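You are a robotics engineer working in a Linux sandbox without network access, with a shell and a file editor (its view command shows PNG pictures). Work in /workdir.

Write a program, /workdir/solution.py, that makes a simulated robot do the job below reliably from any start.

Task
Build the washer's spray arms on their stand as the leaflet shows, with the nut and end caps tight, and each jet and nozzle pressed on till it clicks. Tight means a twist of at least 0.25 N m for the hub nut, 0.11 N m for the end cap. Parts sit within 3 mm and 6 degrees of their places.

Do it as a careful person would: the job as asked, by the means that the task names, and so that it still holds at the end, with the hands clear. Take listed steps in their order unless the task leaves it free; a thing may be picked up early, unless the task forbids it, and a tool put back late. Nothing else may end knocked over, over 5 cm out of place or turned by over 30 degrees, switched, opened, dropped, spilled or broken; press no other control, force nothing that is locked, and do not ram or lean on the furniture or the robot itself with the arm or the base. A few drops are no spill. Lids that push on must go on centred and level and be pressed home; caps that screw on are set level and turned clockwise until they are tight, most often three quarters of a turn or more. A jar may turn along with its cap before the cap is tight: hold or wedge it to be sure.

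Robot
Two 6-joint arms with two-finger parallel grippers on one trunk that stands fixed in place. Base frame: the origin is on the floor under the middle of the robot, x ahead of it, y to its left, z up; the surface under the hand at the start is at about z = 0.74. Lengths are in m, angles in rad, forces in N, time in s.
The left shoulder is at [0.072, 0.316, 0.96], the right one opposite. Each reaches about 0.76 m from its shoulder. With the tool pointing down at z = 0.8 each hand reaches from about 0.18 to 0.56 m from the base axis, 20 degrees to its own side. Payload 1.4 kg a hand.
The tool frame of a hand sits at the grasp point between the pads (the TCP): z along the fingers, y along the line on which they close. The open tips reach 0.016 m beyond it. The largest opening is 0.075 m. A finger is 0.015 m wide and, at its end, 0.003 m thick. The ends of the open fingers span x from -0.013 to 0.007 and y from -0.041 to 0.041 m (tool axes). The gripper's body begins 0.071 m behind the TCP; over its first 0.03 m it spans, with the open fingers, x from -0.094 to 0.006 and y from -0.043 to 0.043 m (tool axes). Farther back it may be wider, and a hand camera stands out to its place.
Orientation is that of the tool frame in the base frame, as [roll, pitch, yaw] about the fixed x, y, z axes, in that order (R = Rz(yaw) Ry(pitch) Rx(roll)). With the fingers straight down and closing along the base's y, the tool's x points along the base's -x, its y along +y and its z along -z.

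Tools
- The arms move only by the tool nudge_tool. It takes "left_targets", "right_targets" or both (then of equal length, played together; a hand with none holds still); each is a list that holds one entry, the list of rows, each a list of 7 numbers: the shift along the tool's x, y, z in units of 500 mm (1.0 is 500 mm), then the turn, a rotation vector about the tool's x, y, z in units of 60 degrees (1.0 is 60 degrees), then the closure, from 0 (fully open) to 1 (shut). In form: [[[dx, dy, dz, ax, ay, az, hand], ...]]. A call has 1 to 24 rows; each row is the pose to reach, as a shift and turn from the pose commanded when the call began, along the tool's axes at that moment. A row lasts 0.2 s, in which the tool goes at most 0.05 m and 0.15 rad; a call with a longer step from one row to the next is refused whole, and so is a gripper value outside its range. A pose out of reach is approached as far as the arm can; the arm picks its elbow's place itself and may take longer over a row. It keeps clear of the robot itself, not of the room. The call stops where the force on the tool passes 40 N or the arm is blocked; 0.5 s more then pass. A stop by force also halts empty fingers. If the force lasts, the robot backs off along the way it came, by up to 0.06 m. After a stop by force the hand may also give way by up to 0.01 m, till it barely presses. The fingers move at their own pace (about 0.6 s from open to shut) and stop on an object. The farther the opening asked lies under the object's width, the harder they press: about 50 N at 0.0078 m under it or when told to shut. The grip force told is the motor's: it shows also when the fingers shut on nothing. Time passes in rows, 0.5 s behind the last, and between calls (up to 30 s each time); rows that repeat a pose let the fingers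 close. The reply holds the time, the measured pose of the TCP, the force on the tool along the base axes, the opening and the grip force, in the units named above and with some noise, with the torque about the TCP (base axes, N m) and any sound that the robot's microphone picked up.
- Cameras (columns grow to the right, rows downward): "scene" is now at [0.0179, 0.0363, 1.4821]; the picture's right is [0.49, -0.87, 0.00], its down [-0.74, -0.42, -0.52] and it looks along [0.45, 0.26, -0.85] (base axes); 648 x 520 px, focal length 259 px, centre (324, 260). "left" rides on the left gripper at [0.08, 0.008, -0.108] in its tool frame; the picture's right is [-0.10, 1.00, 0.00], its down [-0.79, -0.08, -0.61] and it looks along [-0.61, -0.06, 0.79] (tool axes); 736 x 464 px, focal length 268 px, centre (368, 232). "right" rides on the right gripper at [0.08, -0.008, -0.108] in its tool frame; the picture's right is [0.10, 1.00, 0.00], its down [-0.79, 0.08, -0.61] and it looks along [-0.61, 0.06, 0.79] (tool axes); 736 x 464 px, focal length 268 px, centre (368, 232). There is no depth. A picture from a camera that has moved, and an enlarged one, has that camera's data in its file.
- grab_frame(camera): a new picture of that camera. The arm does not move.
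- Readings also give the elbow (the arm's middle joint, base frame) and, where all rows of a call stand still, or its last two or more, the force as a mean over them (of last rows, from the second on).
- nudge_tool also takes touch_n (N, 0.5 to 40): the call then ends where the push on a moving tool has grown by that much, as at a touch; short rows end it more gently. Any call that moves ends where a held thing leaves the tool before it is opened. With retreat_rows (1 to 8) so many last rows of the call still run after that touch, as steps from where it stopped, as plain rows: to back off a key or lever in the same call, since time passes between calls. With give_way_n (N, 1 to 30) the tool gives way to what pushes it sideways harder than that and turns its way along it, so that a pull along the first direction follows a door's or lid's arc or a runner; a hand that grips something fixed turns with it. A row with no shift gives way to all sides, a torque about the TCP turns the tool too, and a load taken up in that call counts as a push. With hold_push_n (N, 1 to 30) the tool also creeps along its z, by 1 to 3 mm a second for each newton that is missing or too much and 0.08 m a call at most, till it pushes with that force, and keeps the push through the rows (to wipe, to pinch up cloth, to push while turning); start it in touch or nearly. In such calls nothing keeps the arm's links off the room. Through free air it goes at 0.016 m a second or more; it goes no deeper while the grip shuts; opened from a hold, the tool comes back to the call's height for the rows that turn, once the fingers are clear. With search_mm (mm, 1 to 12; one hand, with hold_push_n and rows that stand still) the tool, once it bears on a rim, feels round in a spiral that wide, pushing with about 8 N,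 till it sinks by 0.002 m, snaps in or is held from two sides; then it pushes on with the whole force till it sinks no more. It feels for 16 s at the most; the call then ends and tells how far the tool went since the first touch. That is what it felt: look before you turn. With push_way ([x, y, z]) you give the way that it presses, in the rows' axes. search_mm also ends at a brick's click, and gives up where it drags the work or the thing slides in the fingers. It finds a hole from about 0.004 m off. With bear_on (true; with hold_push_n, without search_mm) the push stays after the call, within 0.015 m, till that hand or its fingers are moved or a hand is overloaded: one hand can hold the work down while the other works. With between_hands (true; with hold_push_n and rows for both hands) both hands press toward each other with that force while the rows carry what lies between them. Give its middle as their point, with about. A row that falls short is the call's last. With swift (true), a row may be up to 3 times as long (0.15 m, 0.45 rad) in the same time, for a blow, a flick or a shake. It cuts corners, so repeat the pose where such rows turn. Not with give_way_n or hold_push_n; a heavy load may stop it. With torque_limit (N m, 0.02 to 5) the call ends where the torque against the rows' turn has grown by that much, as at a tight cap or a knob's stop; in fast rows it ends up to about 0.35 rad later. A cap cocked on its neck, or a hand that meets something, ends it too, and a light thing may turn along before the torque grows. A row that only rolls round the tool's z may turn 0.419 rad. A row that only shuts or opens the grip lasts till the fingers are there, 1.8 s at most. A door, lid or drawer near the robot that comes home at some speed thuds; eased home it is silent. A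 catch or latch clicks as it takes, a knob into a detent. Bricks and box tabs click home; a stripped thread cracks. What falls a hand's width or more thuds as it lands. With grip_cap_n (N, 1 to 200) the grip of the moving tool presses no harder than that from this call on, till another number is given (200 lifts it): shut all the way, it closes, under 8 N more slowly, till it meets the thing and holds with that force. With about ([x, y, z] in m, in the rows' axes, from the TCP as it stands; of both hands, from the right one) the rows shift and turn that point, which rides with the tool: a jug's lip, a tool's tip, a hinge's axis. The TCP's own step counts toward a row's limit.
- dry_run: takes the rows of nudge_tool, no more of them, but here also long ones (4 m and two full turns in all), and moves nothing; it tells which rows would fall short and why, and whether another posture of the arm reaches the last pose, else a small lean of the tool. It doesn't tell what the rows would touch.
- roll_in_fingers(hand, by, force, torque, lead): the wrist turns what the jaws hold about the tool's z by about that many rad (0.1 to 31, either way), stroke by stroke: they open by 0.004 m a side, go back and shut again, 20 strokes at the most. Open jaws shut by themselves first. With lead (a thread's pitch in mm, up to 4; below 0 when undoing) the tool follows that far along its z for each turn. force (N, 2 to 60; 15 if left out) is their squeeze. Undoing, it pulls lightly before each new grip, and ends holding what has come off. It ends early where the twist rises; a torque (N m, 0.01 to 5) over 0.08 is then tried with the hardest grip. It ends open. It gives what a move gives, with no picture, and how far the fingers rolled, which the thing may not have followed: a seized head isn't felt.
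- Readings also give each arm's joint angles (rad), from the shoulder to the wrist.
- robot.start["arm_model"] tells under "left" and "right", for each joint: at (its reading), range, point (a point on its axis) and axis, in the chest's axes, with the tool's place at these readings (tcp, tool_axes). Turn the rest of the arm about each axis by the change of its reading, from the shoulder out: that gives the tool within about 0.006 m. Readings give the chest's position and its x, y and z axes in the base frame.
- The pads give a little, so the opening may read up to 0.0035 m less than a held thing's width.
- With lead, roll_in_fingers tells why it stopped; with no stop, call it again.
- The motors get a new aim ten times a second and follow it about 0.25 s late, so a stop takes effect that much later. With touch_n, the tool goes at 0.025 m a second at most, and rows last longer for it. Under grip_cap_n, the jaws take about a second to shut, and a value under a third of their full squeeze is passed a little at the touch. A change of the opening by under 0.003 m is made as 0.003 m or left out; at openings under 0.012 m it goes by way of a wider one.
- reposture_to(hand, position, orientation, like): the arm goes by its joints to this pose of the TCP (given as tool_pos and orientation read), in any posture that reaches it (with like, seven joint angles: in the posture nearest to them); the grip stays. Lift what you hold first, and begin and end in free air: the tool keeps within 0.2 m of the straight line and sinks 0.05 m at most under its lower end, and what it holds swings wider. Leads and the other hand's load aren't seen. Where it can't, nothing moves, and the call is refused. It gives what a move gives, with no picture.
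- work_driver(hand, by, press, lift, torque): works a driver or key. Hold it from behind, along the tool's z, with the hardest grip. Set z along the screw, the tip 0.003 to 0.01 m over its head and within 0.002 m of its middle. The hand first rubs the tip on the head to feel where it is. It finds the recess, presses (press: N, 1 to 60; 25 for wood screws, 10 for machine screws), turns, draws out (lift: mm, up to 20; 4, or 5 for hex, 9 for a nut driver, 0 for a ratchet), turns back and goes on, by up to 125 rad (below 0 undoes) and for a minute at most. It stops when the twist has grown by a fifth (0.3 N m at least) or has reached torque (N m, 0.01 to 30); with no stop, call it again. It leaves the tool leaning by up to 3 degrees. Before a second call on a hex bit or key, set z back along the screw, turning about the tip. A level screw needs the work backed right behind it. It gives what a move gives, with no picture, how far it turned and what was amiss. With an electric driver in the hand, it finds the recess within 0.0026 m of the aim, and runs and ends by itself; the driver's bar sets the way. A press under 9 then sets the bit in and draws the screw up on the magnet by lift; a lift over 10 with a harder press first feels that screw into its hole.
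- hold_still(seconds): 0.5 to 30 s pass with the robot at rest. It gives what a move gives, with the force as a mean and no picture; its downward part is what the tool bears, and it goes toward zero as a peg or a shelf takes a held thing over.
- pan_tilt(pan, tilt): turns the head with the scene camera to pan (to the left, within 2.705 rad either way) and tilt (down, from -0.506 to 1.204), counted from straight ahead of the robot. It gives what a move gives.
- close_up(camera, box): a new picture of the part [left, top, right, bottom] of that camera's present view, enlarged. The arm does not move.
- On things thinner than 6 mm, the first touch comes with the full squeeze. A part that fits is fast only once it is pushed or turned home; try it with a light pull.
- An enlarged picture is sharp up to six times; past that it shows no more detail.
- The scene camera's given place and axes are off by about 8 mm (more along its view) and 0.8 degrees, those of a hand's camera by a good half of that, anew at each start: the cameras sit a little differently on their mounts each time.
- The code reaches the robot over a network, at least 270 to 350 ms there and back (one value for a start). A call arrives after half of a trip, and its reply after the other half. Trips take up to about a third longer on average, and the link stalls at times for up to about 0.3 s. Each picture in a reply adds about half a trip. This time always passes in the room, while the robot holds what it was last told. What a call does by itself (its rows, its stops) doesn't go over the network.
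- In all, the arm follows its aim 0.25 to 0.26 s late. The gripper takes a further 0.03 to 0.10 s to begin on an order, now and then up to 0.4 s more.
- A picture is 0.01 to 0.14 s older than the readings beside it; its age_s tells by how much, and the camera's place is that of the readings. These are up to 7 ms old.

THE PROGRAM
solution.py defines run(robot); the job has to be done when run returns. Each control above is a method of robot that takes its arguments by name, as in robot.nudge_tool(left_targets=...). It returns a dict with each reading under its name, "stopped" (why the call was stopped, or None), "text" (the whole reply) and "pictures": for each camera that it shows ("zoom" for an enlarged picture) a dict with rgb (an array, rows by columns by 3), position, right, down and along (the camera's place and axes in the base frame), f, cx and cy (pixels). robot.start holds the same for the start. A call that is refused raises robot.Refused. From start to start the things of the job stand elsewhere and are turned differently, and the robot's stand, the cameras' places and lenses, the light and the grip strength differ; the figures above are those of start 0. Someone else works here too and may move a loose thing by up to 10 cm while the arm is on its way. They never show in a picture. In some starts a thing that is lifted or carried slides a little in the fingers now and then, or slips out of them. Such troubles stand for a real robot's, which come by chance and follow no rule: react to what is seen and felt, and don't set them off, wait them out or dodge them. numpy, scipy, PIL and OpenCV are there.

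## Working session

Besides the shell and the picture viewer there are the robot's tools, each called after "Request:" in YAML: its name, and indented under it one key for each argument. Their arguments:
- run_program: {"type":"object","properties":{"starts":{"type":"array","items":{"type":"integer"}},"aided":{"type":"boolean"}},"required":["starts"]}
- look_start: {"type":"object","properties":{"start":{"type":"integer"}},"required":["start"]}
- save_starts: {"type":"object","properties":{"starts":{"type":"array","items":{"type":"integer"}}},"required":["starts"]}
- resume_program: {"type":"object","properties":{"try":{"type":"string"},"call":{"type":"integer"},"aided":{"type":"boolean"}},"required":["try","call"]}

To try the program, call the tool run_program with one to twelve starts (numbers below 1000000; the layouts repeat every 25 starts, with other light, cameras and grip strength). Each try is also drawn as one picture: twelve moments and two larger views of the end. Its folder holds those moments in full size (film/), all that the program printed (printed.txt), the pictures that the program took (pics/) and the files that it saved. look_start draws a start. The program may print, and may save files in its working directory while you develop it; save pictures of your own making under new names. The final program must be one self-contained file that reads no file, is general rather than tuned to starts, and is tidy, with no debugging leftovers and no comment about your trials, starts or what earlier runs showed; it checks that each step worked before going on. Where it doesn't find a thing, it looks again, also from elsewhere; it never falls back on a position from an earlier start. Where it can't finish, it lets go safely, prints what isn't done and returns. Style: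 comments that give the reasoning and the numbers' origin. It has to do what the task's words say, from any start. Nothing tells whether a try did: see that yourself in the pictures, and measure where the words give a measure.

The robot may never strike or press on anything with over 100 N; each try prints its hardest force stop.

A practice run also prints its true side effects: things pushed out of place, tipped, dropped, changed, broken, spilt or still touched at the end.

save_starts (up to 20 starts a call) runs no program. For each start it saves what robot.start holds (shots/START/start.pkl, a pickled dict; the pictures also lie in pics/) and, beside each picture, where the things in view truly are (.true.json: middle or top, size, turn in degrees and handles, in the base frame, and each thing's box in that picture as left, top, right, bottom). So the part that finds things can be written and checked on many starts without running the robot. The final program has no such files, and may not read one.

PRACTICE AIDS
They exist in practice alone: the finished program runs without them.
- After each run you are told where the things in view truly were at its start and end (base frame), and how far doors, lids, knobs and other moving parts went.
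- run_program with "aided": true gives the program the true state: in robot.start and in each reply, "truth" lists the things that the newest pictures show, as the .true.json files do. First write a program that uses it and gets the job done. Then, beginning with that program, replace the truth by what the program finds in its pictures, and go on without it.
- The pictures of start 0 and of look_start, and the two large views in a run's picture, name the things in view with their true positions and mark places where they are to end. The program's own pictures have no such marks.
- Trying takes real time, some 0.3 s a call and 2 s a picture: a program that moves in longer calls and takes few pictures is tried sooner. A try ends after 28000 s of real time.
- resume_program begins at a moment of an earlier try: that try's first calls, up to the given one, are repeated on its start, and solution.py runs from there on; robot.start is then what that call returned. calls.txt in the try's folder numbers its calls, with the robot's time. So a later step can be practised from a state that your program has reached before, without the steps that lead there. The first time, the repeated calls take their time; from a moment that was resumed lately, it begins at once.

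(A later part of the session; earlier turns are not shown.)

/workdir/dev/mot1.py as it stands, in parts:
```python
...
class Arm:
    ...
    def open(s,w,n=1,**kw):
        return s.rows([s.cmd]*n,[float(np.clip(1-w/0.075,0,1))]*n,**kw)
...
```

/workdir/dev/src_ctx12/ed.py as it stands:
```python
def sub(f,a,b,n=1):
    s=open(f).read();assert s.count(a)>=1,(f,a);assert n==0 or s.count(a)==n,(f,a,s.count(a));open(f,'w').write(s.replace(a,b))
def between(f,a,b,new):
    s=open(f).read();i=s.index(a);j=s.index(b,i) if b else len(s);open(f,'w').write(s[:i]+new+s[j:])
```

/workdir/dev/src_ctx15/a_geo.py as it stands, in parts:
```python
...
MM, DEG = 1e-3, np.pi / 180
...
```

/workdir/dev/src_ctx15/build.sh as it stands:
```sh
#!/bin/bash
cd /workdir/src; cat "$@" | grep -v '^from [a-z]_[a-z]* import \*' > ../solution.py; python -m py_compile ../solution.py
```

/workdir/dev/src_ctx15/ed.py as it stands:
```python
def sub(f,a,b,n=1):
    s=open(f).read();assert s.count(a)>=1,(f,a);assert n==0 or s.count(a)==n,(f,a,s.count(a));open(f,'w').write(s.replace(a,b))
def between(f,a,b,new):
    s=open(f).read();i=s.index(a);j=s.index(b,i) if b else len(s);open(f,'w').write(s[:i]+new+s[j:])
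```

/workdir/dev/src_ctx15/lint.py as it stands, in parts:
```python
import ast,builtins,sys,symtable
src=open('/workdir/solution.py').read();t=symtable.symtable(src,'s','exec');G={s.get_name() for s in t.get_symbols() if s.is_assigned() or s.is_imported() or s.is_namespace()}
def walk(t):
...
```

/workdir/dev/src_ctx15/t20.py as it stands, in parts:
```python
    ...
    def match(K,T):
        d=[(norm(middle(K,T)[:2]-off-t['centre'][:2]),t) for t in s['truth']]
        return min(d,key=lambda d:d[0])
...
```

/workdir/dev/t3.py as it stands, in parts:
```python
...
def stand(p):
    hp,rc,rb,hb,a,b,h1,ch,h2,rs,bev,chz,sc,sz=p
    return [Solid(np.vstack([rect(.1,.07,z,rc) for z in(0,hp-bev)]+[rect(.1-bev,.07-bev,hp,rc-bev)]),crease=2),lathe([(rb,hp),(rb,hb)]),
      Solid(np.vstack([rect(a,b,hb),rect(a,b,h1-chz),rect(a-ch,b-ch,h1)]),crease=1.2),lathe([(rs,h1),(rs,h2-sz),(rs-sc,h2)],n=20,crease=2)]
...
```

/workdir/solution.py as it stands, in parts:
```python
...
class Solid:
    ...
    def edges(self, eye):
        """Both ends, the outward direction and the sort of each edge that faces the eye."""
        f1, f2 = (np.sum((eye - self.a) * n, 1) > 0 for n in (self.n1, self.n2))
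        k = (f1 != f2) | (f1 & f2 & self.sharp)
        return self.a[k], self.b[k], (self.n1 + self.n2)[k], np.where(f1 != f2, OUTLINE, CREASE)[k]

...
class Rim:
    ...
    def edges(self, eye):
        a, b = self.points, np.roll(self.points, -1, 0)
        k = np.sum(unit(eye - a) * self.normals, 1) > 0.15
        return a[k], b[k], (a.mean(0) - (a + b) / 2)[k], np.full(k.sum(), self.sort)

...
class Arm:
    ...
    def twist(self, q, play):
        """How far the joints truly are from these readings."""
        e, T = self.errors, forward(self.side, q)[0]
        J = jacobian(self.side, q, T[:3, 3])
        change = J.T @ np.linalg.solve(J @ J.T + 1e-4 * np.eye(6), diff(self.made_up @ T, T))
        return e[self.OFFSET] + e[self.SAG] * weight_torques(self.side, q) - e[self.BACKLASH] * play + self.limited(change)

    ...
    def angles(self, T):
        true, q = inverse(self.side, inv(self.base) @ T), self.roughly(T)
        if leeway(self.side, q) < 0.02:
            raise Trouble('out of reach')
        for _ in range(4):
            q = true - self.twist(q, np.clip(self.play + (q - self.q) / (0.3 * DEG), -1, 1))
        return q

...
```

```bash
cd /workdir/src; ls ../dev; cat h_bench.py
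```

```text
bench0.pkl
bench1.pkl
bench10.pkl
bench11.pkl
bench12.pkl
bench13.pkl
bench14.pkl
bench15.pkl
bench16.pkl
bench17.pkl
bench18.pkl
bench19.pkl
bench2.pkl
bench3.pkl
bench4.pkl
bench5.pkl
bench6.pkl
bench7.pkl
bench8.pkl
bench9.pkl
build.sh
cal.pkl
cal1.py
cal2.pkl
e1.py
e2.py
e3.py
e4.py
e5.py
e6.py
fix0.pkl
fix1.pkl
fix10.pkl
fix11.pkl
fix12.pkl
fix13.pkl
fix14.pkl
fix15.pkl
fix16.pkl
fix17.pkl
fix18.pkl
fix19.pkl
fix2.pkl
fix3.pkl
fix4.pkl
fix5.pkl
fix6.pkl
fix7.pkl
fix8.pkl
fix9.pkl
kin.py
kin0.py
models.py
mont.py
mot0.py
mot1.py
out.txt
resa.pkl
resb.pkl
seen029.pkl
shape.py
src_ctx11
src_ctx12
src_ctx13
src_ctx15
src_ctx5
src_ctx6
src_ctx8
src_ctx9
t1.py
t10.py
t11.py
t12.py
t13.py
t14.py
t15.py
t16.py
t17.py
t2.py
t3.py
t4.py
t5.py
t6.py
t7.py
t8.py
t9.py
views.pkl
vis0.py
w.txt
from g_find import *
# ---------------------------------------------------------------- the bench as a whole

STUD_TOP = 0.123


class Seat:
    """Where a part belongs: at (x, z) on the stand or on an arm, going on over a tip at `entry`.
    It stays `catch` too high until it is screwed or pressed."""

    def __init__(self, kind, on, x, z, entry, catch=0., yaw=0):
        self.kind, self.on, self.part = kind, on, None
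        self.T, self.depth, self.catch = pose(rz(yaw * DEG), np.array([x, 0, z]) * MM), (entry - z) * MM, catch * MM
        self.turned = 0.        # how far its part has been screwed on
        # The part has to pass the stud's top on its way, and hovers so that the camera sees both.
        self.tall = STUD_TOP - z * MM if on is None else self.depth
        self.hover = self.tall + (0.018 if self.tall > self.depth + MM else 0.03)


def leaflet():
    """The seats in the leaflet's order."""
    column = [Seat(RING, None, 0, 40, 101), Seat(WASH_ARM, None, 0, 49, 101), Seat(SPACER, None, 0, 69, 101),
              Seat(RINSE_ARM, None, 0, 88, 101, yaw=90), Seat(WASHER, None, 0, 102, 123), Seat(NUT, None, 0, 105.5, 123, 10)]
    return (column + [Seat(CAP, column[1], x, 20, 30, 6) for x in NECK_X]
            + [Seat(JET, column[1], x, 20, 28, 5.3) for x in JET_X]
            + [Seat(NOZZLE, column[3], x, 14, 22, 5.3) for x in NOZZLE_X])


def level(T):
    return pose(rz(heading_of(T[:3, 0])), [*T[:2, 3], TABLE])


class Bench:
    """What is known of the table: the stand, the boards and their frame, the parts and their seats."""

    def __init__(self, stand, frame, boards):
        self.stand, self.frame, self.boards = Part(STAND, stand), frame, boards
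        self.parts, self.seats = [], leaflet()
        self.reserved, self.letdowns = [], []       # room to keep free; parts that were not where they seemed
        self.fixtures = [TRUNK, (LEAFLET, frame)]
        self.fixed = Relief(np.full(CELLS, TABLE, np.float32), self.fixtures + [NEAR_TRUNK]).heights

    def on_table(self, X, border):
        """The table reaches 0.66 m to each side of the boards' middle, and over 0.4 m along them."""
        return np.all(np.abs(apply(inv(self.frame), X)[..., :2]) < np.array([0.42, 0.66]) - border, -1)

    def loose(self, kind=None):
        return [p for p in self.parts if p.seat is None and p.grip is None and kind in (None, p.kind)]

    def missing(self):
        """The kinds of the parts whose place is not known."""
        kinds = [seat.kind for seat in self.seats]
        for part in self.parts:
            kinds.remove(part.kind)
        return kinds

    def let_down(self, kind, X):
        """How often a part of this kind was not to be had at X."""
        return sum(k is kind and norm(X - at) < 0.015 for k, at in self.letdowns)

    def room_for(self, part):
        return all(norm(part.middle - other.middle) > 0.8 * min(part.kind.radius, other.kind.radius) for other in self.loose())

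    def place_of(self, seat, stand=None):
        """A seat's pose in the base frame; for None, the stand's."""
        if seat is None:
            return self.stand.T if stand is None else stand
        return self.place_of(seat.on, stand) @ seat.T

    def note(self, seat, T):
        """Notes where a mounted arm was seen, which has some play on the post, or else the stand."""
        if seat is None:
            self.stand.T = level(T)
        else:
            self.stand.T = level(pose(self.stand.T[:3, :3], T[:3, 3]))
            seat.T = pose(rz(heading_of(T[:3, 0]) - heading_of(self.stand.T[:3, 0])), seat.T[:3, 3])

    def assembly(self, *but, around=None):
        """The stand and what is on it; `around` gives a seat and the pose in which its carrier was seen."""
        stand = self.stand.T if around is None else around[1] @ inv(self.place_of(around[0].on, np.eye(4)))
        mounted = [(s.kind.shape, self.place_of(s, stand)) for s in self.seats if s.part and s.part not in but]
        return mounted + ([] if self.stand in but else [(STAND.shape, stand)])

    def edges(self):
        """The boards as they hide what lies behind them; a little low, to spare what lies on them."""
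        return [(BOARD, shift(T, -1.5 * MM * UP)) for T in self.boards]

    def relief(self, *but, more=()):
        boards = [(BOARD + rests + pegs, T) for rests, pegs, T in zip(RESTS, PEGS, self.boards)]
        parts = [(p.kind.shape, p.T) for p in self.loose() if p not in but]
        return Relief(self.fixed, boards + self.assembly(*but) + parts + list(more))

    def ground(self, kind):
        """What a part of this kind may lie on. Only the arms and the washer have rests."""
        rested = kind is WASHER or not kind.round
        things = [(BOARD + rests * rested, T) for rests, T in zip(RESTS, self.boards)] + [(STAND.shape[:1], self.stand.T)]
        relief = Relief(np.full(CELLS, TABLE, np.float32), things)
        return lambda X: relief.height(X, None if kind.round else 1)


# ---------------------------------------------------------------- planning a part's way

MOVE = 3.       # each pick and put costs as much as this much awkwardness


def free_spots(bench, part, count, apart):
    """Places on the bare table that leave the hand room. Two in three are easy to reach for one
    hand, the others for both."""
    relief = bench.relief(part, more=bench.reserved)
    x, y = (a.ravel() for a in np.meshgrid(np.arange(0.06, 0.62, 0.02), np.arange(-0.8, 0.9, 0.02)))
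    X = np.c_[x, y, np.full(len(x), TABLE)]
    around = lambda r: relief.height(X[:, None] + circle(r / MM, 0, n=12), 3).max(1) - TABLE
    reach = np.array([norm((X - shoulder(side))[:, :2]) for side in SIDES.values()])
    cost = 20 * around(0.05) + 8 * around(0.1) + 2 * norm(X - part.middle)
    cost[(np.maximum(around(0), around(min(part.kind.radius, 0.03))) > MM) | ~bench.on_table(X, 0.1)] = np.inf
    spots = []
    while len(spots) < count and np.isfinite(cost.min()):
        needed = reach.max(0) if len(spots) % 3 == 2 else reach.min(0)
        spots.append(X[np.argmin(cost + ((needed - 0.36) / 0.1) ** 2)])
        cost[norm(X - spots[-1]) < apart] = np.inf
    return spots


def places_for(bench, part, turns):
    """Poses in which the part could be laid on the table, turned in one of these ways."""
    kind, relief = part.kind, bench.relief(part, more=bench.reserved)
    spots = free_spots(bench, part, *((6, 0.09) if kind.round else (45, 0.05)))
    poses = [resting(kind, R, X, flat(TABLE)) for X in spots for R in turns]
    return [T for T in poses if relief.height(apply(T, kind.skin), 2).max() < TABLE + MM
            and bench.on_table(apply(T, kind.skin), 0.02).all()]


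def lay_downs(bench, part):
    """Poses in which the part could be laid down on its way."""
    turns = [np.eye(3)]
    if not part.kind.round:
        turns = [rz(a) for a in np.arange(8) * np.pi / 8]
    elif part.T[2, 2] < 0.97:
        turns += [rx(np.pi)] + [rz(a) @ ry(np.pi / 2) for a in np.arange(8) * np.pi / 4]
    return places_for(bench, part, turns)


def outstretched(arm, P):
    """The cost of an elbow that is nearly straight, where the readings are at their worst."""
    return np.nan_to_num(np.maximum(0, 55 * DEG - arm.roughly(P)[:, 2]) / (15 * DEG)) ** 2


def near_trunk(X):
    """The cost of a place from which a part may get pushed under the robot's body."""
    return 30 * np.maximum(0, 0.15 - norm(np.maximum(np.abs(X[..., :2]) - [FRONT, FLANK], 0)))


def mounting_stances(arm, bench, seat, relief, whim):
    """As `stances`, for a part on its seat. The hand camera has to see the seat past the part."""
    T = bench.place_of(seat)
    tip = T[:3, 3] + seat.depth * UP

    def extra(arm, P):
        # The seat may turn out to be 10 mm farther off than it seems now.
        high = shift(P, seat.hover * UP + 0.01 * unit((T[:3, 3] - shoulder(arm.side)) * [1, 1, 0]))
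        eyes = apply(high, [arm.lens[:3, 3]])[:, 0]
        cost = 4. * ~in_sight(relief, eyes, tip) + outstretched(arm, high) + (whim(arm, P) if whim else 0)
        return np.where(leeway(arm.side, arm.roughly(high)) > 0.08, cost, np.inf)

    cost, P, roomy = stances(arm, seat.kind, T, relief, extra)
    cost += ((TILTS - 5 * DEG) / (20 * DEG)) ** 2
    allowed = (TILTS > -16 * DEG) & (TILTS < 41 * DEG)
    return np.where(allowed, cost, np.inf), P, roomy


def next_move(arms, bench, part, seat, whim=None):
    """The first leg of the cheapest way of the part to its seat, or, without one, to any free
    spot. Gives the arm, its stance for the pick and the put, and the pose to lay the part down
    in (None for the seat itself), or None if there is no way. `whim` adds to the cost of each
    pose, to vary a second try."""
    kind, relief = part.kind, bench.relief(part)
    picks = [stances(arm, kind, part.T, relief, whim) for arm in arms]

    def best(picks, puts, slants):
        """A part may be let go slanting by a few steps of tilt; it falls on its face then."""
        options = []
        for arm, pick, put in zip(arms, picks, puts):
            for slant in slants:
                total = pick[0] + np.roll(put[0], -slant) + 0.3 * slant ** 2 + MOVE
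                i = total.argmin()
                j = (i + slant) % len(TILTS)
                options.append((total[i], arm, (pick[1][i], pick[2][i]), (put[1][j], put[2][j])))
        return min(options, key=first)

    mounts = seat and [mounting_stances(arm, bench, seat, relief, whim) for arm in arms]
    options = [best(picks, mounts, (0,)) + (None,)] if seat else []
    if (not options or options[0][0] > 2 * MOVE + 3) and any(np.isfinite(pick[0]).any() for pick in picks):
        poses = lay_downs(bench, part)
        stops = [[stances(arm, kind, T, relief, outstretched) for arm in arms] for T in poses]
        slants = range(-3, 4) if kind.round else range(-2, 3)
        rest = np.array([best(stop, mounts, (0,))[0] if seat else MOVE * (1 - T[2, 2]) for stop, T in zip(stops, poses)])
        if seat and len(poses) and part.T[2, 2] < 0.97:
            table = np.array([[stance[0] for stance in stop] for stop in stops])
            eased = np.min([np.roll(table, -s, 2) + 0.3 * s ** 2 for s in slants], 0)
            legs = (table[:, None] + eased[None]).min((2, 3)) + MOVE
            for _ in range(3):
                rest = np.minimum(rest, (legs + rest).min(1))
        for stop, T, left in zip(stops, poses, rest):
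            leg = best(picks, stop, slants)
            options.append((leg[0] + left + near_trunk(T[:3, 3]),) + leg[1:] + (T,))
    choice = min(options, key=first, default=(np.inf,))
    if not np.isfinite(choice[0]):
        return None
    say('   plan', kind.name, round(choice[0], 1), choice[1].hand, 'tilts', [round(angle_between(s[0][:3, 2], -UP) / DEG) for s in choice[2:4]], 'roomy', choice[2][1], choice[3][1], 'to', None if choice[4] is None else (choice[4][:3, 3], choice[4][:3, 2]))  #DBG
    return choice[1:]


def blocker(arms, bench, part):
    """A neighbour that keeps the hands from a part and can itself be taken, or None."""
    for other in sorted(bench.loose(), key=lambda other: norm(other.middle - part.middle)):
        if other is not part and norm(other.middle - part.middle) < 0.17 + other.kind.radius:
            relief = bench.relief(part, other)
            freed = any(np.isfinite(stances(arm, part.kind, part.T, relief)[0]).any() for arm in arms)
            if freed and next_move(arms, bench, other, None):
                return other


def shoulder_distance(X):
    return np.min([norm((X - shoulder(side))[..., :2]) for side in SIDES.values()], 0)


def handy(bench):
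    """Whether a hand can point straight down at the nut and at each cap."""
    return all(shoulder_distance(bench.place_of(s)[:3, 3]) < 0.44 for s in bench.seats if s.kind in (NUT, CAP))


def plan_stand(arms, bench):
    """The nut and the caps need a hand that points straight down, which it does only within
    0.44 m of its shoulder. Gives the arm, its grip on the post, and the stand's poses on the
    way to a place where all seats are that near."""
    start, plate = bench.stand.T, oblong(100, 70, 0, 15)
    plate = np.vstack([plate, (plate + np.roll(plate, 1, 0)) / 2])
    x, y, yaw = (a.ravel() for a in np.meshgrid(np.arange(0.24, 0.5, 0.01), np.arange(-0.2, 0.21, 0.02) + start[1, 3],
                                                np.arange(-40, 41, 5) * DEG))
    goals = pose(rz(yaw) @ start[:3, :3], np.c_[x, y, np.full(len(x), TABLE)])
    # The fingers can turn the stand only while it slides, by about 3 rad a metre.
    length = norm(goals[:, :3, 3] - start[:3, 3])
    cost = np.where(np.abs(yaw) < 3 * length, 2 * yaw ** 2 + 2 * length, np.inf)
    for seat in bench.seats[5:]:
        X = bench.place_of(seat, goals)[:, :3, 3]
        cost += ((shoulder_distance(X) - 0.3) / (0.14 if seat.kind in (NUT, CAP) else 0.2)) ** 6
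        cost += (np.maximum(0, FRONT + 0.09 - X[:, 0]) / 0.03) ** 2
    ways = pose(rz(yaw[:, None] * SHARES) @ start[:3, :3],
                start[:3, 3] + (goals[:, None, :3, 3] - start[:3, 3]) * SHARES[:, None])
    relief = bench.relief(*bench.loose(), bench.stand)
    cost[relief.height(apply(ways[:, 2:], plate), 2).max((1, 2)) > TABLE + MM] = np.inf
    for part in bench.loose():
        cost += (1. if part.kind.round else 4.) * in_the_way(part, ways)
    for way in ways[np.argsort(cost)[:min(200, np.isfinite(cost).sum())]]:
        options = []
        for arm, quarter, tilt in itertools.product(arms, range(4), np.arange(0, 50, 5) * DEG):
            grip = pose(rz(quarter * np.pi / 2)) @ grip_pose(STAND, tilt)
            options.append((effort(arm, way @ grip, relief, 0.018, 0.05).max() + tilt + quarter % 2, arm, grip))
        total, arm, grip = min(options, key=first)
        if total < 5:
            return arm, grip, way
    raise Trouble('found no place for the stand within reach')


SHARES = np.linspace(0, 1, 9)


def in_the_way(part, ways):
    """Whether a part lies in the plate's path, or where the arms will hang over it."""
    X = apply(part.T, part.kind.skin if not part.kind.round else [[0, 0, 0]])
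    size = part.kind.width / 2 if part.kind.round else 0
    local = np.abs(apply(inv(ways), X))[..., :2] - size
    within = lambda local, a, b: np.all(local < (a, b), -1).any(-1)
    return within(local, 0.125, 0.095).any(-1) | within(local[..., -1, :, :], 0.2, 0.06) | within(local[..., -1, :, :], 0.05, 0.165)
```

```bash
cd /workdir/src; cat j_mount.py
```

```text
from i_hands import *
# ---------------------------------------------------------------- seats seen from close by

def see_seat(arm, bench, seat, before=None):
    """The pose of what carries the seat (the stand or an arm), as this arm sees it from where it
    is now, and a close-up. The longest thing in view tells the distance, the close-up the rest."""
    guide = seat.on or next((s for s in bench.seats[3::-2] if s.part and s is not seat), None)
    carried = inv(bench.place_of(guide)) @ bench.place_of(seat.on)
    expected = bench.place_of(seat.on) if before is None else before
    held = [(arm.held.kind.shape, arm.T @ arm.held.grip)] if arm.held else []
    tip = (expected @ seat.T)[:3, 3] + seat.depth * UP
    wide = arm.look(tip, 0.22)
    close = arm.look((tip + arm.T[:3, 3]) / 2, 0.05 + 2 * min(seat.kind.radius, 0.03))
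    fingers = wide.hiders

    def hide_all_but(thing, carrier):
        wide.hiders = close.hiders = fingers + held + bench.assembly(thing, around=(seat, carrier))

    thing = guide.part if guide else bench.stand
    hide_all_but(thing, expected)
    shape, guess = thing.kind.shape, expected @ inv(carried)
    search = Search(wide.patch(tip, 0.15, 0.8 * MM))
    prior, fits = stiffness(np.eye(3), 0.004 if before is None else 0.0025, [0.012, 0.012, 0.03]), []

    def best_start(farther, swings, reach):
        return max((search.best(shape, moved(guess, np.r_[wide.T[:3, 2] * farther * MM, UP * a * DEG]), reach, 900)
                    for a in swings), key=first)

    def starts():
        """Near to where it was seen just before; then farther round, and at other distances."""
        if before is not None:
            yield best_start(0, (-1.5, 0, 1.5), 0.006)
        yield from sorted((best_start(d, (-4, -2, 0, 2, 4), 0.014) for d in (0, -3, 3, -6, 6, -10, 10)), key=first, reverse=True)

    tries = []  #DBG
    for rating, start in starts():
        tries.append((rating,))  #DBG
        hide_all_but(thing, start @ carried)
        T = refine([wide], shape, start, guess, prior, np.array([3, 2, 1.5]) * MM, None, 1200)[0]
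        T, share, H = refine([wide, close], shape, T, guess, prior, np.array([1.5, 1, 0.7, 0.5]) * MM, None, 1200)
        # A wrong fit may meet more edges by hiding the faint ones, so straying counts against it.
        strayed = norm((T @ carried @ seat.T - expected @ seat.T)[:3, 3]) / MM
        fits.append((share - min(strayed ** 2 / (400 if before is None else 100), 0.25), share, T, H))
        if fits[-1][0] > 0.72:
            break
    _, share, T, H = max(fits, key=first)
    carrier = T @ carried
    say('   guide', [round(t[0], 2) for t in tries], [round(f[1], 2) for f in fits], mmdeg(diff(carrier @ seat.T, expected @ seat.T)), 'sd', mmdeg(np.sqrt(np.diag(np.linalg.inv(H)))))  #DBG
    if share < 0.45:
        for v in (wide, close): show(v, [(shape, T)], 'badseat', count=2000)  #DBG
        raise Trouble('the stand is not where it was')
    if guide and seat.on is None and not bench.seats[5].part:
        # An arm has half a millimetre and two degrees of play on the post.
        first_ = carrier  #DBG
        hide_all_but(bench.stand, carrier)
        prior = stiffness(np.eye(3), 0.0004, [0.001, 0.001, 0.03])
        carrier, share, H = refine([wide, close], STAND.shape, carrier, carrier, prior, np.array([3, 2, 1.2, 0.7]) * MM, None, 1200)
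        say('   post', round(share, 2), mmdeg(diff(carrier @ seat.T, first_ @ seat.T)))  #DBG
    for v in (wide, close): show(v, [(shape, T), ((seat.on.kind if seat.on else STAND).shape, carrier)] + held, 'seat %.2f' % share, count=2000); keep(v, 'seat%d' % (v is close), kind=seat.kind, pose=carrier, tool=arm.T, width=arm.width, seat=seat.T, held=arm.held and arm.held.kind, grip=arm.held and arm.held.grip)  #DBG
    bench.note(guide, T)
    close.hiders = fingers
    return carrier, close


def see_mounted(arm, bench, seat, carrier=None, convincing=0.3):
    """The pose of the seat's part as this arm sees it, and how far that is from the seat."""
    kind = seat.kind
    carrier, close = see_seat(arm, bench, seat, carrier)
    close.hiders = close.hiders + bench.assembly(seat.part, around=(seat, carrier))
    home = carrier @ seat.T
    grain = np.clip(kind.radius / 28, 0.3 * MM, MM)
    search = Search(close.patch(middle(kind, home), min(kind.radius, 0.12) + 0.025, grain), kind.tint)
    heights = np.arange(-3, 14) * MM
    ratings = [search.map(kind.shape, shift(home, z * UP), 1, kind.edge_count).max() for z in heights]
    start = shift(home, heights[np.argmax(ratings)] * UP)
    prior = stiffness(np.eye(3), [0.001, 0.001, 0.004], 0.03)
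    T, share, _ = refine([close], kind.shape, start, start, prior, np.array([1.5, 1, 0.7, 0.5]) * MM, kind.tint, 2 * kind.edge_count)
    rating = search.map(kind.shape, T, 0, kind.edge_count)[0, 0]
    off = diff(inv(carrier) @ T, seat.T)
    say('   mounted', kind.name, round(rating, 2), round(share, 2), mmdeg(off), np.round(ratings, 2))  #DBG
    show(close, [(kind.shape, T)], 'mounted %s %.2f' % (kind.name, rating), count=kind.edge_count * 3); keep(close, 'mounted', kind=kind, pose=T, carrier=carrier, seat=seat.T)  #DBG
    return (T, off) if rating > convincing else (None, None)


# ---------------------------------------------------------------- mounting

def tool_on(seat, carrier, part, near):
    """The tool's pose, as like `near` as can be, that has the part on its seat."""
    T, now = carrier @ seat.T, (near @ part.grip)[:3, :3]
    if part.kind.round:
        axis = np.cross(now[:, 2], T[:3, 2])
        R = rotm(unit(axis) * angle_between(now[:, 2], T[:3, 2])) @ now
    else:
        R = T[:3, :3] @ rz(np.pi * (now[:, 0] @ T[:3, 0] < 0))
    return pose(R, T[:3, 3]) @ inv(part.grip)


def line_up(arm, bench, seat, near, aside):
    """Brings the part to just over its seat's tip. Gives the tool's pose for the seated part."""
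    part = arm.held
    over = raised(arm, tool_on(seat, bench.place_of(seat.on), part, near), seat.hover)
    if part.kind is WASH_ARM:
        # It hides the stand that is under it, so the first look is taken from beside the post.
        sides = shift(over, np.outer([-0.06, 0.06, 0], over[:3, 1]))
        over = sides[np.argmin(np.minimum(effort(arm, sides, bench.relief(), arm.width, arm.width) + [0, 0, 5], [99, 99, 9]))]
    go(arm, over, bench)
    carrier = see_seat(arm, bench, seat)[0]
    see_grip(arm)
    goal = tool_on(seat, carrier, part, near)
    arm.line(shift(goal, (seat.tall + 0.014) * UP), shift(goal, (seat.depth + 0.008) * UP))
    arm.poise(shift(goal, seat.depth * UP), part.grip[:3, 3], 2 * MM, part.kind.round)
    for _ in range(2):
        # A large correction throws doubt on one of the last two looks; a further one decides.
        carrier = see_seat(arm, bench, seat, carrier)[0]
        before, goal = goal, shift(tool_on(seat, carrier, part, near), aside)
        arm.poise(shift(goal, (seat.depth - MM) * UP), part.grip[:3, 3], 0.7 * MM, part.kind.round)
        if norm(apply(goal, part.grip[:3, 3]) - apply(before, part.grip[:3, 3])) < 0.004:
            break
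    return goal, carrier


def lower(arm, seat, goal):
    """Lets the part down over the tip. Gives whether it went on, rather than on top or beside."""
    point = arm.held.grip[:3, 3]
    off = lambda: apply(arm.T, point) - apply(goal, point)
    arm.dip(shift(goal, max(seat.depth - 0.01, 0) * UP), point)
    say('   entered', mmdeg(off()), arm.reply[arm.hand + '_force'], arm.width)  #DBG
    if seat.catch:
        return off()[2] < (seat.depth + seat.catch) / 2 + 0.3 * MM and norm(off()[:2]) < 3.5 * MM
    if off()[2] > seat.depth - 0.005:
        return False
    # Fingertips that reach below the part would meet the seat first; the part drops that last bit.
    tips = apply(goal, finger_points(arm.width, arm.width)[0])
    goal = shift(goal, max(apply(goal, point)[2] - tips[:, 2].min() - 2 * MM, 0) * UP)
    arm.line(goal, step=0.008)
    arm.dip(goal, point)
    say('   lowered', mmdeg(off()), arm.reply[arm.hand + '_force'], arm.width)  #DBG
    return off()[2] < 0.008 and norm(off()[:2]) < 5 * MM


def press(arm):
    """Pushes the held plug home, no harder than it takes (5 to about 25 N)."""
    clicks = arm.clicks
    for newtons in (5, 9, 13, 17, 21, 26, 31):
        if arm.clicks == clicks:
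            arm.bear(newtons, arm.held.grip[:3, 3])
            say('      bear', newtons, mmdeg((arm.T @ arm.held.grip)[:3, 3]), arm.reply[arm.hand + '_force'], arm.width)  #DBG


def mount(arm, bench, seat, stance, dice):
    """Sets the held part on its seat, and presses it till it clicks if it is a plug. Gives the
    pose in which the seat's carrier was seen."""
    part, (near, roomy) = arm.held, stance
    for attempt in range(3):
        # A second try is aimed a little aside, lest the same small error of sight spoil it too.
        goal, carrier = line_up(arm, bench, seat, near, attempt * dice.normal(0, 0.4 * MM, 3) * [1, 1, 0])
        clicks = arm.clicks
        done = lower(arm, seat, goal)
        if part.kind in (JET, NOZZLE):
            if done and arm.clicks == clicks:
                press(arm)
            done = arm.clicks > clicks
        if arm.width < part.kind.width - 0.005:
            raise Trouble('the %s is no longer in the fingers' % part.kind.name)
        arm.relax()
        if done:
            part.seat, seat.part, seat.turned = seat, part, 0.
            let_go(arm, roomy)
            return carrier
        say('   NOT ON', attempt); show(arm.look(apply(arm.T, TIP), 0.08), [], 'noton')  #DBG
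        arm.line(shift(goal, (seat.depth + 0.012) * UP))
    raise Trouble('the %s does not go on' % part.kind.name)


def check(arm, bench, seat, carrier, slack):
    """Gives the pose of the seat's part and how much too high it sits. If that is more than
    `slack`, or it is not on its seat, it counts as loose again."""
    part = seat.part
    T, off = see_mounted(arm, bench, seat, carrier)
    if T is None or off[2] > slack or norm(off[:2]) > 0.003:
        part.seat = seat.part = None
        if T is not None:
            part.T, part.perched = T, True
        raise Trouble('the %s does not sit right' % part.kind.name)
    return T, off[2]


# ---------------------------------------------------------------- screwing

def turning_stance(arm, X, kind, relief):
    """The longest range through which the hand can roll while it points straight down at X,
    and its pose in the middle of that range."""
    spins = np.arange(-180, 180, 5) * DEG
    P = pose(pointing(heading_of(X - shoulder(arm.side)) + spins), X + TIP)
    free = np.isfinite(effort(arm, P, relief, kind.width, opening(kind, True)))
    runs = [list(run) for ok, run in itertools.groupby(range(len(P)), free.__getitem__) if ok]
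    run = max(runs, key=len, default=[0])
    return (len(run) - 1) * 5 * DEG, P[run[len(run) // 2]]


def screwed(T, angle, pitch):
    """The pose turned clockwise about the upright through it, and down the thread."""
    return pose(rz(-angle) @ T[:3, :3], T[:3, 3] - angle / (2 * np.pi) * pitch * UP)


def stroke(arm, kind, goal, angle, pitch, push=0., **stop):
    """Takes the part anew, half the angle back from the pose `goal`, and turns it through that
    angle, aiming lower by `push`. Gives how far it went, and whether it went all the way."""
    def arc(T, a, b, pitch):
        return [arm.angles(screwed(T, x, pitch)) for x in np.linspace(a, b, int(abs(b - a) / 0.14) + 2)[1:]]

    start = screwed(goal, -angle / 2, 0)
    arm.follow(arc(goal, -diff(arm.T, goal)[5], -angle / 2, 0))
    arm.dip(start, TIP, 1)
    arm.settle(start, TIP, 1.5 * MM, True)
    arm.jaws(0)
    if not -0.004 < arm.width - kind.width < 0.002:
        raise Trouble('the fingers missed the %s' % kind.name)
    start = shift(arm.T, -push * UP)
    free = arm.follow(arc(start, 0, angle, pitch), 1, **stop)
    went = angle / 2 - diff(arm.T, screwed(start, angle / 2, 0))[5]
    say('      stroke', round(went / DEG), free, mmdeg(arm.T[:3, 3] - goal[:3, 3]), arm.reply[arm.hand + '_force'], arm.reply[arm.hand + '_torque'], arm.width)  #DBG
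    arm.jaws(opening(kind, True))
    return went, free


def tighten(arms, bench, seat):
    """Screws the nut or a cap on in strokes of half a turn, until two strokes in a row end at
    a twist well above the one that counts as tight. The turns tell whether it is home then."""
    kind = seat.kind
    pitch, twist, bite = (1.6 * MM, 0.4, 8 * MM) if kind is NUT else (2 * MM, 0.25, 5 * MM)
    X, relief = apply(bench.place_of(seat), [0, 0, seat.catch + bite]), bench.relief(seat.part)
    room, goal, arm = max(((*turning_stance(arm, X, kind, relief), arm) for arm in arms), key=first)
    angle, stops = min(room - 0.15, 3.1), 0
    say('   tighten', arm.hand, round(room / DEG))  #DBG
    if angle < 0.5:
        raise Trouble('no hand can turn the %s' % kind.name)
    arm.jaws(opening(kind, True))
    go(arm, raised(arm, goal, 0.045), bench)
    T, high = check(arm, bench, seat, None, seat.depth + 0.004)
    goal = shift(goal, apply(T, [0, 0, bite]) - X)
    sunk = lambda: seat.turned / (2 * np.pi) * pitch
    home = shift(goal, min(sunk() - seat.catch, 0) * UP)
    now = lambda: shift(home, max(seat.catch - sunk(), 0) * UP)
    arm.line(raised(arm, goal, 0.02), raised(arm, goal, 0.002))
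    while stops < 2:
        if sunk() > seat.catch + 0.008:
            seat.turned = 0.
            raise Trouble('the %s does not get tight' % kind.name)
        # A rolling hand strays up or down by some millimetres; till the thread holds, it must not lift the part.
        went, free = stroke(arm, kind, now(), angle, pitch, 5 * MM * (seat.turned < 5), torque_limit=twist)
        seat.turned += went
        stops = 0 if free else stops + 1 if went < 0.6 else 1
    # Tight long before the thread's end, it is cocked: then it is undone, to be started anew.
    cocked = sunk() < 0.8 * seat.catch and high > 0.003
    say('   tight', round(seat.turned / 2 / np.pi, 2), 'turns')  #DBG
    while cocked and seat.turned > 0:
        seat.turned += stroke(arm, kind, now(), -angle, pitch)[0]
    arm.line(raised(arm, arm.T, 0.04), rest=1)
    if cocked:
        seat.turned = 0.
        raise Trouble('the %s stuck before it was home' % kind.name)
```

```bash
cd /workdir/src; cat k_survey.py
```

```text
from j_mount import *
# ---------------------------------------------------------------- finding things in plan views

STARK = 10      # grey levels a pixel; the boards and the plate stand out far more than shadows do


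def blur(image, sigma):
    return cv2.GaussianBlur(image, (0, 0), sigma)


def peaks(score, plan, z, apart, count):
    """The places of the highest local maxima of a score over a plan, and their scores."""
    v, u = np.nonzero((score >= cv2.dilate(score, np.ones((2 * int(apart) + 1,) * 2))) & (score > 0))
    k = np.argsort(-score[v, u])[:count]
    return list(zip(plan.on_level(np.c_[u[k], v[k]], z), score[v, u][k]))


def mosaic(views, X, half, grain):
    """One plan from pictures that were taken from one place, each laid over those before it."""
    plan = views[0].patch(X, half, grain, -UP)
    for view in views[1:]:
        tile = view.patch(X, half, grain, -UP)
        k = tile.valid > 0
        if k.any():
            # The exposure differs from picture to picture.
            plan.image[k] = tile.image[k] * np.median((plan.image[k][::50] + 1) / (tile.image[k][::50] + 1), 0)
    return plan


def find_stand(view):
    """The stand is the blue patch within reach that has the plate's outline."""
    grain = 4 * MM
    plan = view.patch(np.array([0.3, 0, TABLE]), 0.55, grain, -UP)
    blue = np.log(plan.image + 20) @ np.float32(BLUE) * plan.valid
    search, tries = Search(plan, BLUE, STARK), []
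    for X, score in peaks(blur(blue, 0.035 / grain) - blur(blue, 0.09 / grain), plan, TABLE + 0.014, 0.08 / grain, 3):
        for yaw in np.arange(0, 180, 4) * DEG:
            rating, T = search.best(STAND.shape[:1], pose(rz(yaw), [*X[:2], TABLE]), 0.05)
            tries.append((rating * score ** 2, rating, T))
    _, rating, T = max(tries, key=first, default=(0, 0, None))
    say('   rating', rating)  #DBG
    if rating < 0.25:
        raise Trouble('the stand is not in sight')
    return T


def find_boards(view, stand):
    """The frame of the two boards, which lie 0.61 m apart with the stand between them."""
    search = Search(view.patch(stand[:3, 3], 0.65, 4 * MM, -UP), DARK, STARK)
    both = [block(0, y, 175, 110, 8) for y in (305, -305)]
    rating, T = max((search.best(both, pose(rz(heading_of(stand[:3, 3]) + yaw), stand[:3, 3]), 0.16, 200)
                     for yaw in np.arange(-70, 71, 2) * DEG), key=first)
    say('   rating', rating)  #DBG
    if rating < 0.25:
        raise Trouble('the boards are not in sight')
    return T


def fit_flat(plan, shape, T, tint, spread):
    """The pose of a thing that lies flat near T and its weight matrix, or None. A camera that is not yet
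    levelled sees it off in height and lean as well, by `spread` times 15 mm and 1 degree."""
    search, away = Search(plan.patch(T[:3, 3], 0.27, 3 * MM, -UP), tint, STARK), unit(T[:3, 3] - plan.eye)
    T = max((search.best(shape[:1], moved(T, np.r_[away * d * spread, UP * yaw]), 0.045, 200)
             for yaw in np.arange(-8, 9, 2) * DEG for d in np.arange(-5, 6) * 0.012), key=first)[1]
    prior = stiffness(np.eye(3), [0.02, 0.02, 0.015 * spread], [spread * DEG, spread * DEG, 0.1])
    rough = refine([plan], shape[:1], T, T, prior, np.array([10, 8, 6, 4, 3]) * MM, tint)[0]
    T, share, H = refine([plan], shape, rough, T, prior, np.array([3, 2, 2]) * MM, None if shape[1:] else tint, 500)
    say('   flat', round(share, 2), mmdeg(diff(T, level(T)))[2:5], mmdeg(np.sqrt(np.diag(np.linalg.inv(H)))))  #DBG
    return (T, H) if share > 0.65 else None


def levelling(camera, fits):
    """The camera's error, as the least motion of it that lays these things flat on the table."""
    x = np.zeros(6)
    for _ in range(4):
        H, pull = stiffness(camera[:3, :3], [0.006, 0.006, 0.015], DEG), np.zeros(6)
        for T, weight in fits:
            J = np.eye(6)[2:5] + np.outer([1, 0, 0], np.r_[0, 0, 0, np.cross((T - camera)[:3, 3], UP)])
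            W = np.linalg.inv(np.linalg.inv(weight)[2:5, 2:5] + np.diag([1.5 * MM, 0.3 * DEG, 0.3 * DEG]) ** 2)
            miss = diff(level(T), T)[2:5]
            W /= 1 + (miss - J @ x) @ W @ (miss - J @ x) / 4 * x.any()
            H, pull = H + J.T @ W @ J, pull + J.T @ W @ miss
        x = np.linalg.solve(H, pull)
    return moved(camera, x) @ inv(camera)


def covered(view, things, margin):
    """The pixels that these things take up, widened by so many pixels."""
    mask = np.zeros_like(view.valid)
    for shape, T in things:
        for piece in shape:
            X = apply(inv(view.T) @ T, piece.points)
            uv = X[:, :2] / np.maximum(X[:, 2:], 0.05) * view.f + view.centre
            cv2.fillConvexPoly(mask, cv2.convexHull(np.rint(uv).astype(np.int32)), 1)
    return cv2.dilate(mask, np.ones((2 * int(margin) + 1,) * 2)) > 0


def standing_out(plan, grain, slabs):
    """How the colours differ from the ground's, which is the median of the 70 mm around once
    the slabs on the table have been evened out."""
    colours = np.log(plan.image + 20)
    for slab in slabs:
        inside = covered(plan, [slab], 0) & (plan.valid > 0)
        outside = covered(plan, [slab], 0.03 / grain) & (plan.valid > 0) & ~inside
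        if inside.any() and outside.any():
            colours[inside] += np.median(colours[outside], 0) - np.median(colours[inside], 0)
    return colours - cv2.medianBlur(np.uint8(colours * 36 + 0.5), 2 * int(0.035 / grain) + 1) / np.float32(36)


def find_arm(plan, bench, kind):
    """The best place for a spray arm in the plan: its rating and pose. It is looked for on its
    side only if it is not found lying flat."""
    searches, fits = [], [(0, bench.frame)]
    for X in apply(bench.frame, [[x, y, 0.012] for x in (-0.2, 0.15) for y in (-0.4, 0, 0.4)]):
        tile = plan.patch(X, 0.42, 2.5 * MM, -UP)
        tile.valid[covered(tile, tile.hiders, 1)] = 0
        searches.append((Search(tile, None, 2.5, slender=True), X))
        # What is hidden is now blank in the picture; the shape has to slide over it whole.
        tile.hiders, tile.valid[:] = [], 1
    for roll in np.array([0, 90, -90]) * DEG:
        tries = [search.best(kind.shape, pose(rz(yaw) @ rx(roll), X + abs(np.sin(roll)) * kind.width / 2 * UP), 0.24, 200)
                 for search, X in searches for yaw in np.arange(0, 180, 2.5) * DEG]
        places = []
        for _, T in sorted(tries, key=first, reverse=True):
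            if len(places) < 4 and bench.on_table(T[:3, 3], 0) and all(norm((T - P)[:3, 3]) > 0.03 for P in places):
                places.append(T)
        fits += [locate(plan, kind, middle(kind, T), bench.ground(kind), 0.02, attitudes(kind, T[:3, :3])) for T in places]
        say('      arm places', roll, [(round(f[0], 2), middle(kind, f[1])[:2].round(2)) for f in fits[-4:]])  #DBG
        if max(fits, key=first)[0] > kind.convincing + kind.lookalike:
            break
    return max(fits, key=first)


def find_parts(plan, bench, lenience=0.):
    """Adds to the bench as many of the missing parts as the plan shows. The most distinct kinds
    go first, and what is found is left out of the later searches."""
    wanted, grain = bench.missing(), 2 * MM
    standing = bench.assembly(bench.stand) + [(STAND.shape[1:], bench.stand.T)]
    plan = plan.behind(bench.fixtures + standing + [(part.kind.shape, part.T) for part in bench.loose()])
    coarse = plan.patch(plan.on_level(plan.size // 2, TABLE + 0.015), plan.size[0] / 2 * MM, grain, -UP)
    colours = standing_out(coarse, grain, [(BOARD, T) for T in bench.boards] + [(STAND.shape[:1], bench.stand.T)])
    pixels = np.moveaxis(np.indices(coarse.size), 0, -1).swapaxes(0, 1)
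    colours[(coarse.valid == 0) | ~bench.on_table(coarse.on_level(pixels, TABLE), 0.02)] = 0
    for kind, hue in ((WASH_ARM, None), (RINSE_ARM, None), (JET, BLUE), (NOZZLE, RED), (SPACER, GREEN),
                      (WASHER, None), (RING, None), (CAP, DARK), (NUT, None)):
        count, fits = wanted.count(kind), []
        if count and not kind.round:
            fits = [find_arm(plan, bench, kind)]
        elif count:
            colours[covered(coarse, plan.hiders, 2)] = 0
            score = blur(norm(colours) if hue is None else colours @ np.float32(hue), 0.55 * kind.radius / grain)
            ground = bench.ground(kind)
            for X, strength in peaks(score, coarse, TABLE + 0.015, kind.radius / grain, count + (6 if hue is None else 2)):
                rating, T = locate(plan, kind, X, ground, 0.5 * kind.radius + 0.006, attitudes(kind, None))
                fits.append((rating - 0.15 + min(strength, 0.5 if hue is None else 0.35) / 2, T))
                say('      cand', kind.name, round(rating, 2), round(strength, 2), X)  #DBG
        fits = [(rating - 0.12 * bench.let_down(kind, middle(kind, T)), T) for rating, T in fits]
        for rating, T in sorted(fits, key=first, reverse=True):
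            part = Part(kind, squared(kind, T, bench.ground(kind)))
            # From its side, a cap has the size and the darkness of the hole in an arm's hub.
            doubtful = kind is CAP and abs(T[2, 2]) < 0.7 and not all(k.round for k in bench.missing())
            if count and not doubtful and bench.room_for(part) and rating > kind.convincing + kind.lookalike - lenience:
                count -= 1
                bench.parts.append(part)
                plan.hiders.append((kind.shape, T))
                say('   found', kind.name, round(rating, 2), part.middle, round(angle_between(T[:3, 2], UP) / DEG))  #DBG


# ---------------------------------------------------------------- looking over the table

def silhouette(arm):
    """Hulls round the arm's links, wide enough for an arm that is not yet calibrated."""
    T, joints, axes = forward(arm.side, arm.q + arm.twist(arm.q, 0))
    kink = joints[2] + 0.06 * unit(np.cross(joints[3] - joints[2], axes[2]))
    ball = np.vstack([circle(np.sqrt(1 - z * z), z, n=8) for z in (-0.9, 0, 0.9)]) / MM
    chain = [(joints[1], 0.065), (joints[2], 0.05), (kink, 0.045), (joints[3], 0.045), (T[:3, 3], 0.07)]
    return [Solid(np.vstack([a + r * ball, b + s * ball])) for (a, r), (b, s) in zip(chain, chain[1:])], arm.base


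class Head:
    """The scene camera, with what is known of the error in its mount."""

    def __init__(self, robot, arms):
        self.robot, self.arms, self.error, self.whole = robot, arms, np.eye(4), None

    def view(self, X=None):
        """The whole picture, or enlarged round the points X; the arms are left out."""
        box = None
        if X is not None:
            uv = View.of(self.whole, camera_pose(self.whole) @ self.error).project(X)
            size = np.ptp(uv, axis=0) * [np.shape(self.whole['rgb'])[0] / np.shape(self.whole['rgb'])[1], 1]
            box = zoom_box(self.whole, (uv.min(0) + uv.max(0)) / 2, size.max())
        picture = snapshot(self.robot, 'scene', box)
        if X is None:
            self.whole = picture
        view = View.of(picture, camera_pose(picture) @ self.error)
        view.valid[covered(view, [silhouette(arm) for arm in self.arms], 0)] = 0
        return view

    def tiles(self, frame):
        """The table in six close-ups, which are twice as sharp as the whole picture."""
        return [self.view(apply(frame, oblong(180, 240, 0) + [x, y, 0])) for x in (-0.205, 0.095) for y in (-0.42, 0, 0.42)]


def first_look(head):
    """Finds the stand and the boards, levels the camera by them, and finds the parts."""
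    for pan in (None, 0., 0.8, -0.8):
        if pan is not None:
            head.robot.pan_tilt(pan=pan, tilt=1.)
        whole = head.view()
        try:
            stand = find_stand(whole)
            frame = find_boards(whole, stand)
            break
        except Trouble as trouble:
            print(trouble)
    else:
        raise Trouble('found the stand and the boards nowhere')
    views = [whole] + head.tiles(frame)
    plan = mosaic(views, frame[:3, 3], 0.7, MM)
    fits = [fit_flat(plan, STAND.shape, stand, BLUE, 1) or (stand, None)]
    fits += [fit_flat(plan, BOARD, T, DARK, 1) or (T, None) for T in (frame @ pose(p=[0, y, 0]) for y in BOARD_Y)]
    correction = levelling(whole.T, [fit for fit in fits if fit[1] is not None])
    head.error = head.error @ inv(whole.T) @ correction @ whole.T
    for view in views:
        view.T = correction @ view.T
    stand, *boards = (level(correction @ T) for T, _ in fits)
    bench = Bench(stand, level(correction @ frame), boards)
    plan = mosaic(views, bench.frame[:3, 3] + 0.015 * UP, 0.7, MM)
    find_parts(plan, bench)
    show_bench(plan, bench)  #DBG
    return bench


def see_stand_from_afar(head, bench, views):
    """Finds the stand anew, wherever it may have been pushed. Gives how far that is."""
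    before = bench.stand.T
    plan = mosaic(views, before[:3, 3], 0.4, MM)
    for look in (lambda: before, lambda: find_stand(views[0])):
        bench.stand.T = look()
        # The plate looks the same both ways round, but what is on it may not.
        bench.stand.T = bench.stand.T @ pose(rz(np.pi * (bench.stand.T[:3, 0] @ before[:3, 0] < 0)))
        fit = fit_flat(plan.behind(bench.assembly(bench.stand)), STAND.shape, bench.stand.T, BLUE, 0.15)
        bench.stand.T = level(fit[0]) if fit else before
        if fit:
            return norm((bench.stand.T - before)[:3, 3])
    return 0.


def survey(head, bench, lenience):
    """Finds all that lies loose anew."""
    for arm in head.arms:
        park(arm, bench)
    views = [head.view()] + head.tiles(bench.frame)
    see_stand_from_afar(head, bench, views)
    plan = mosaic(views, bench.frame[:3, 3] + 0.015 * UP, 0.7, MM)
    hidden = [part for part in bench.loose() if not part.perched and not bench.let_down(part.kind, part.middle)
              and not plan.shows(plan.project(apply(part.T, part.kind.skin))).all()]
    bench.parts = [part for part in bench.parts if part.seat or part.perched]
    # Doubtful finds come last, lest a part be taken for a missing one that looks much like it.
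    for allowed in sorted({0, lenience}):
        find_parts(plan, bench, allowed)
    # What the parked arms hide is taken to lie where it did, till a hand camera tells otherwise.
    for part in hidden:
        if part.kind in bench.missing() and bench.room_for(part):
            bench.parts.append(part)
    show_bench(plan, bench)  #DBG


def search(arms, bench):
    """Goes over the table with the hand cameras, for parts that the head cannot see. Each look is
    aimed at what has not been seen yet, from the boards outward."""
    relief = bench.relief()
    spots = apply(bench.frame, [[x, y, 0.015] for x in np.arange(-0.36, 0.3, 0.03) for y in np.arange(-0.6, 0.61, 0.03)])
    spots = spots[relief.height(spots, 2) < TABLE + 0.015]
    spots = spots[np.argsort(np.min([norm(spots - T[:3, 3]) for T in bench.boards], 0))]
    while bench.missing() and len(spots):
        X = spots[norm(spots - spots[0]) < 0.1].mean(0)
        arm = min(arms, key=lambda arm: norm(X - shoulder(arm.side)))
        spots = spots[norm(spots - spots[0]) > 0.02]
        if go_to_any(arm, viewpoints(arm, X, relief, 0.3), bench):
            view = arm.look()
            view.valid[covered(view, view.hiders, 4)] = 0
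            plan = view.behind([]).patch(X, 0.25, MM, -UP)
            for i, T in enumerate(bench.boards):
                fit = norm(T[:3, 3] - X) < 0.1 and fit_flat(plan, BOARD, T, DARK, 0.2)
                bench.boards[i] = level(fit[0]) if fit else T
            find_parts(plan, bench, -0.06)      # from so near, a real part rates higher
            whole = plan.shows(plan.project(spots[:, None] + circle(25, 0, n=6))).all(1)
            spots = spots[~(whole & in_sight(relief, plan.eye, spots))]
            say('   search', X, arm.hand, len(spots)); show_bench(plan, bench)  #DBG
```

```bash
cd /workdir/src; cat > /tmp/e.py <<'EOF'
from ed import *
s=open('a_geo.py').read()
if not s.startswith('"""'):
    open('a_geo.py','w').write('''"""Builds the washer's spray arms on their stand, in the leaflet's order: on the post the bearing
ring, the wash arm, the spacer, the rinse arm (crosswise), the thrust washer and the hub nut; then
the two end caps, the four jets and the four nozzles.

1. The head camera finds the stand, the boards and the parts, by fitting their shapes' edges.
2. The arms' readings are degrees off, so each arm is calibrated on pictures of the stand.
3. The stand is slid to where a hand can point straight down at the nut and at both caps.
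4. Each part is looked at from close by, turned over or handed over by way of the table if need
   be, and set on its seat. The held part and the seat are measured with the same hand camera,
   so that this camera's error cancels.
5. Each step is checked: by sight, by the click, or by the twist. After a setback the hands are
   freed, the table is looked over again, and the step is begun anew.

Lengths are in m and angles in rad, unless MM or DEG stands beside them. T and P are 4 x 4 poses,
R rotations, X points, q joint angles.
"""
'''+s)
EOF
PYTHONPATH=. python /tmp/e.py
cat > fin.py <<'EOF'
import glob,re,subprocess
out=[]
for f in sorted(glob.glob('/workdir/src/[a-q]_*.py')):
    L=[l.rstrip() for l in open(f) if '#DBG' not in l and not re.match(r'from [a-z]_[a-z]* import \*',l)]
    t='\n'.join(L).strip('\n')
    out.append(t)
s='\n\n\n'.join(out)+'\n'
s=re.sub(r'\n{4,}','\n\n\n',s)
open('/workdir/solution.py','w').write(s)
compile(s,'s','exec')
print(len(s.splitlines()),'lines')
EOF
python fin.py; cat lint.py; python lint.py; python -m pyflakes ../solution.py 2>&1 | head; awk 'length>120{print FILENAME":"FNR": "length}' ../solution.py | wc -l;  awk 'length>130{print FNR": "$0}' ../solution.py
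```

```text
2576 lines
import ast,builtins,sys,symtable
src=open('/workdir/solution.py').read();t=symtable.symtable(src,'s','exec');G={s.get_name() for s in t.get_symbols() if s.is_assigned() or s.is_imported() or s.is_namespace()}
def walk(t):
    for s in t.get_symbols():
        if s.is_global() and s.is_referenced() and s.get_name() not in G and not hasattr(builtins,s.get_name()): print('undefined',s.get_name(),'in',t.get_name())
    for c in t.get_children(): walk(c)
walk(t)
import collections
d=collections.Counter(n.name for n in ast.parse(src).body if isinstance(n,(ast.FunctionDef,ast.ClassDef)));print('twice',[k for k,v in d.items() if v>1])
twice []
python3.13: No module named pyflakes
38
397:         self.lookalike = {'bearing ring': 0.22, 'thrust washer': 0.14, 'hub nut': 0.06, 'end cap': 0.03}.get(name, 0 if self.round else 0.08)
1074:     starts = [max((search.best(plate, moved(T, np.r_[view.T[:3, 2] * d * max(reach, 0.04), UP * a]), reach) for a in turns), key=first)
1079:         rough = refine([view], shape, start, start, prior, grain * np.array([6, 4, 2.5, 1.5]), BLUE if shape is plate else None)[0]
1116:     elbow = (q[:, 2] < 38 * DEG) & (leeway(arm.side, q) > 0.08) if stretched else (q[:, 2] > 50 * DEG) & (leeway(arm.side, q) > 0.25)
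1521:     return within(local, 0.125, 0.095).any(-1) | within(local[..., -1, :, :], 0.2, 0.06) | within(local[..., -1, :, :], 0.05, 0.165)
1577:         if other is not part and other.kind.round and norm(other.middle - part.middle) < 0.04 + other.kind.radius + part.kind.width / 2:
1914:         carrier, share, H = refine([wide, close], STAND.shape, carrier, carrier, prior, np.array([3, 2, 1.2, 0.7]) * MM, None, 1200)
1932:     T, share, _ = refine([close], kind.shape, start, start, prior, np.array([1.5, 1, 0.7, 0.5]) * MM, kind.tint, 2 * kind.edge_count)
2537:             part = min(bench.loose(kind), key=lambda p: norm(p.middle - X) - p.perched + self.dice.uniform(0, 0.3 * self.setbacks))
```

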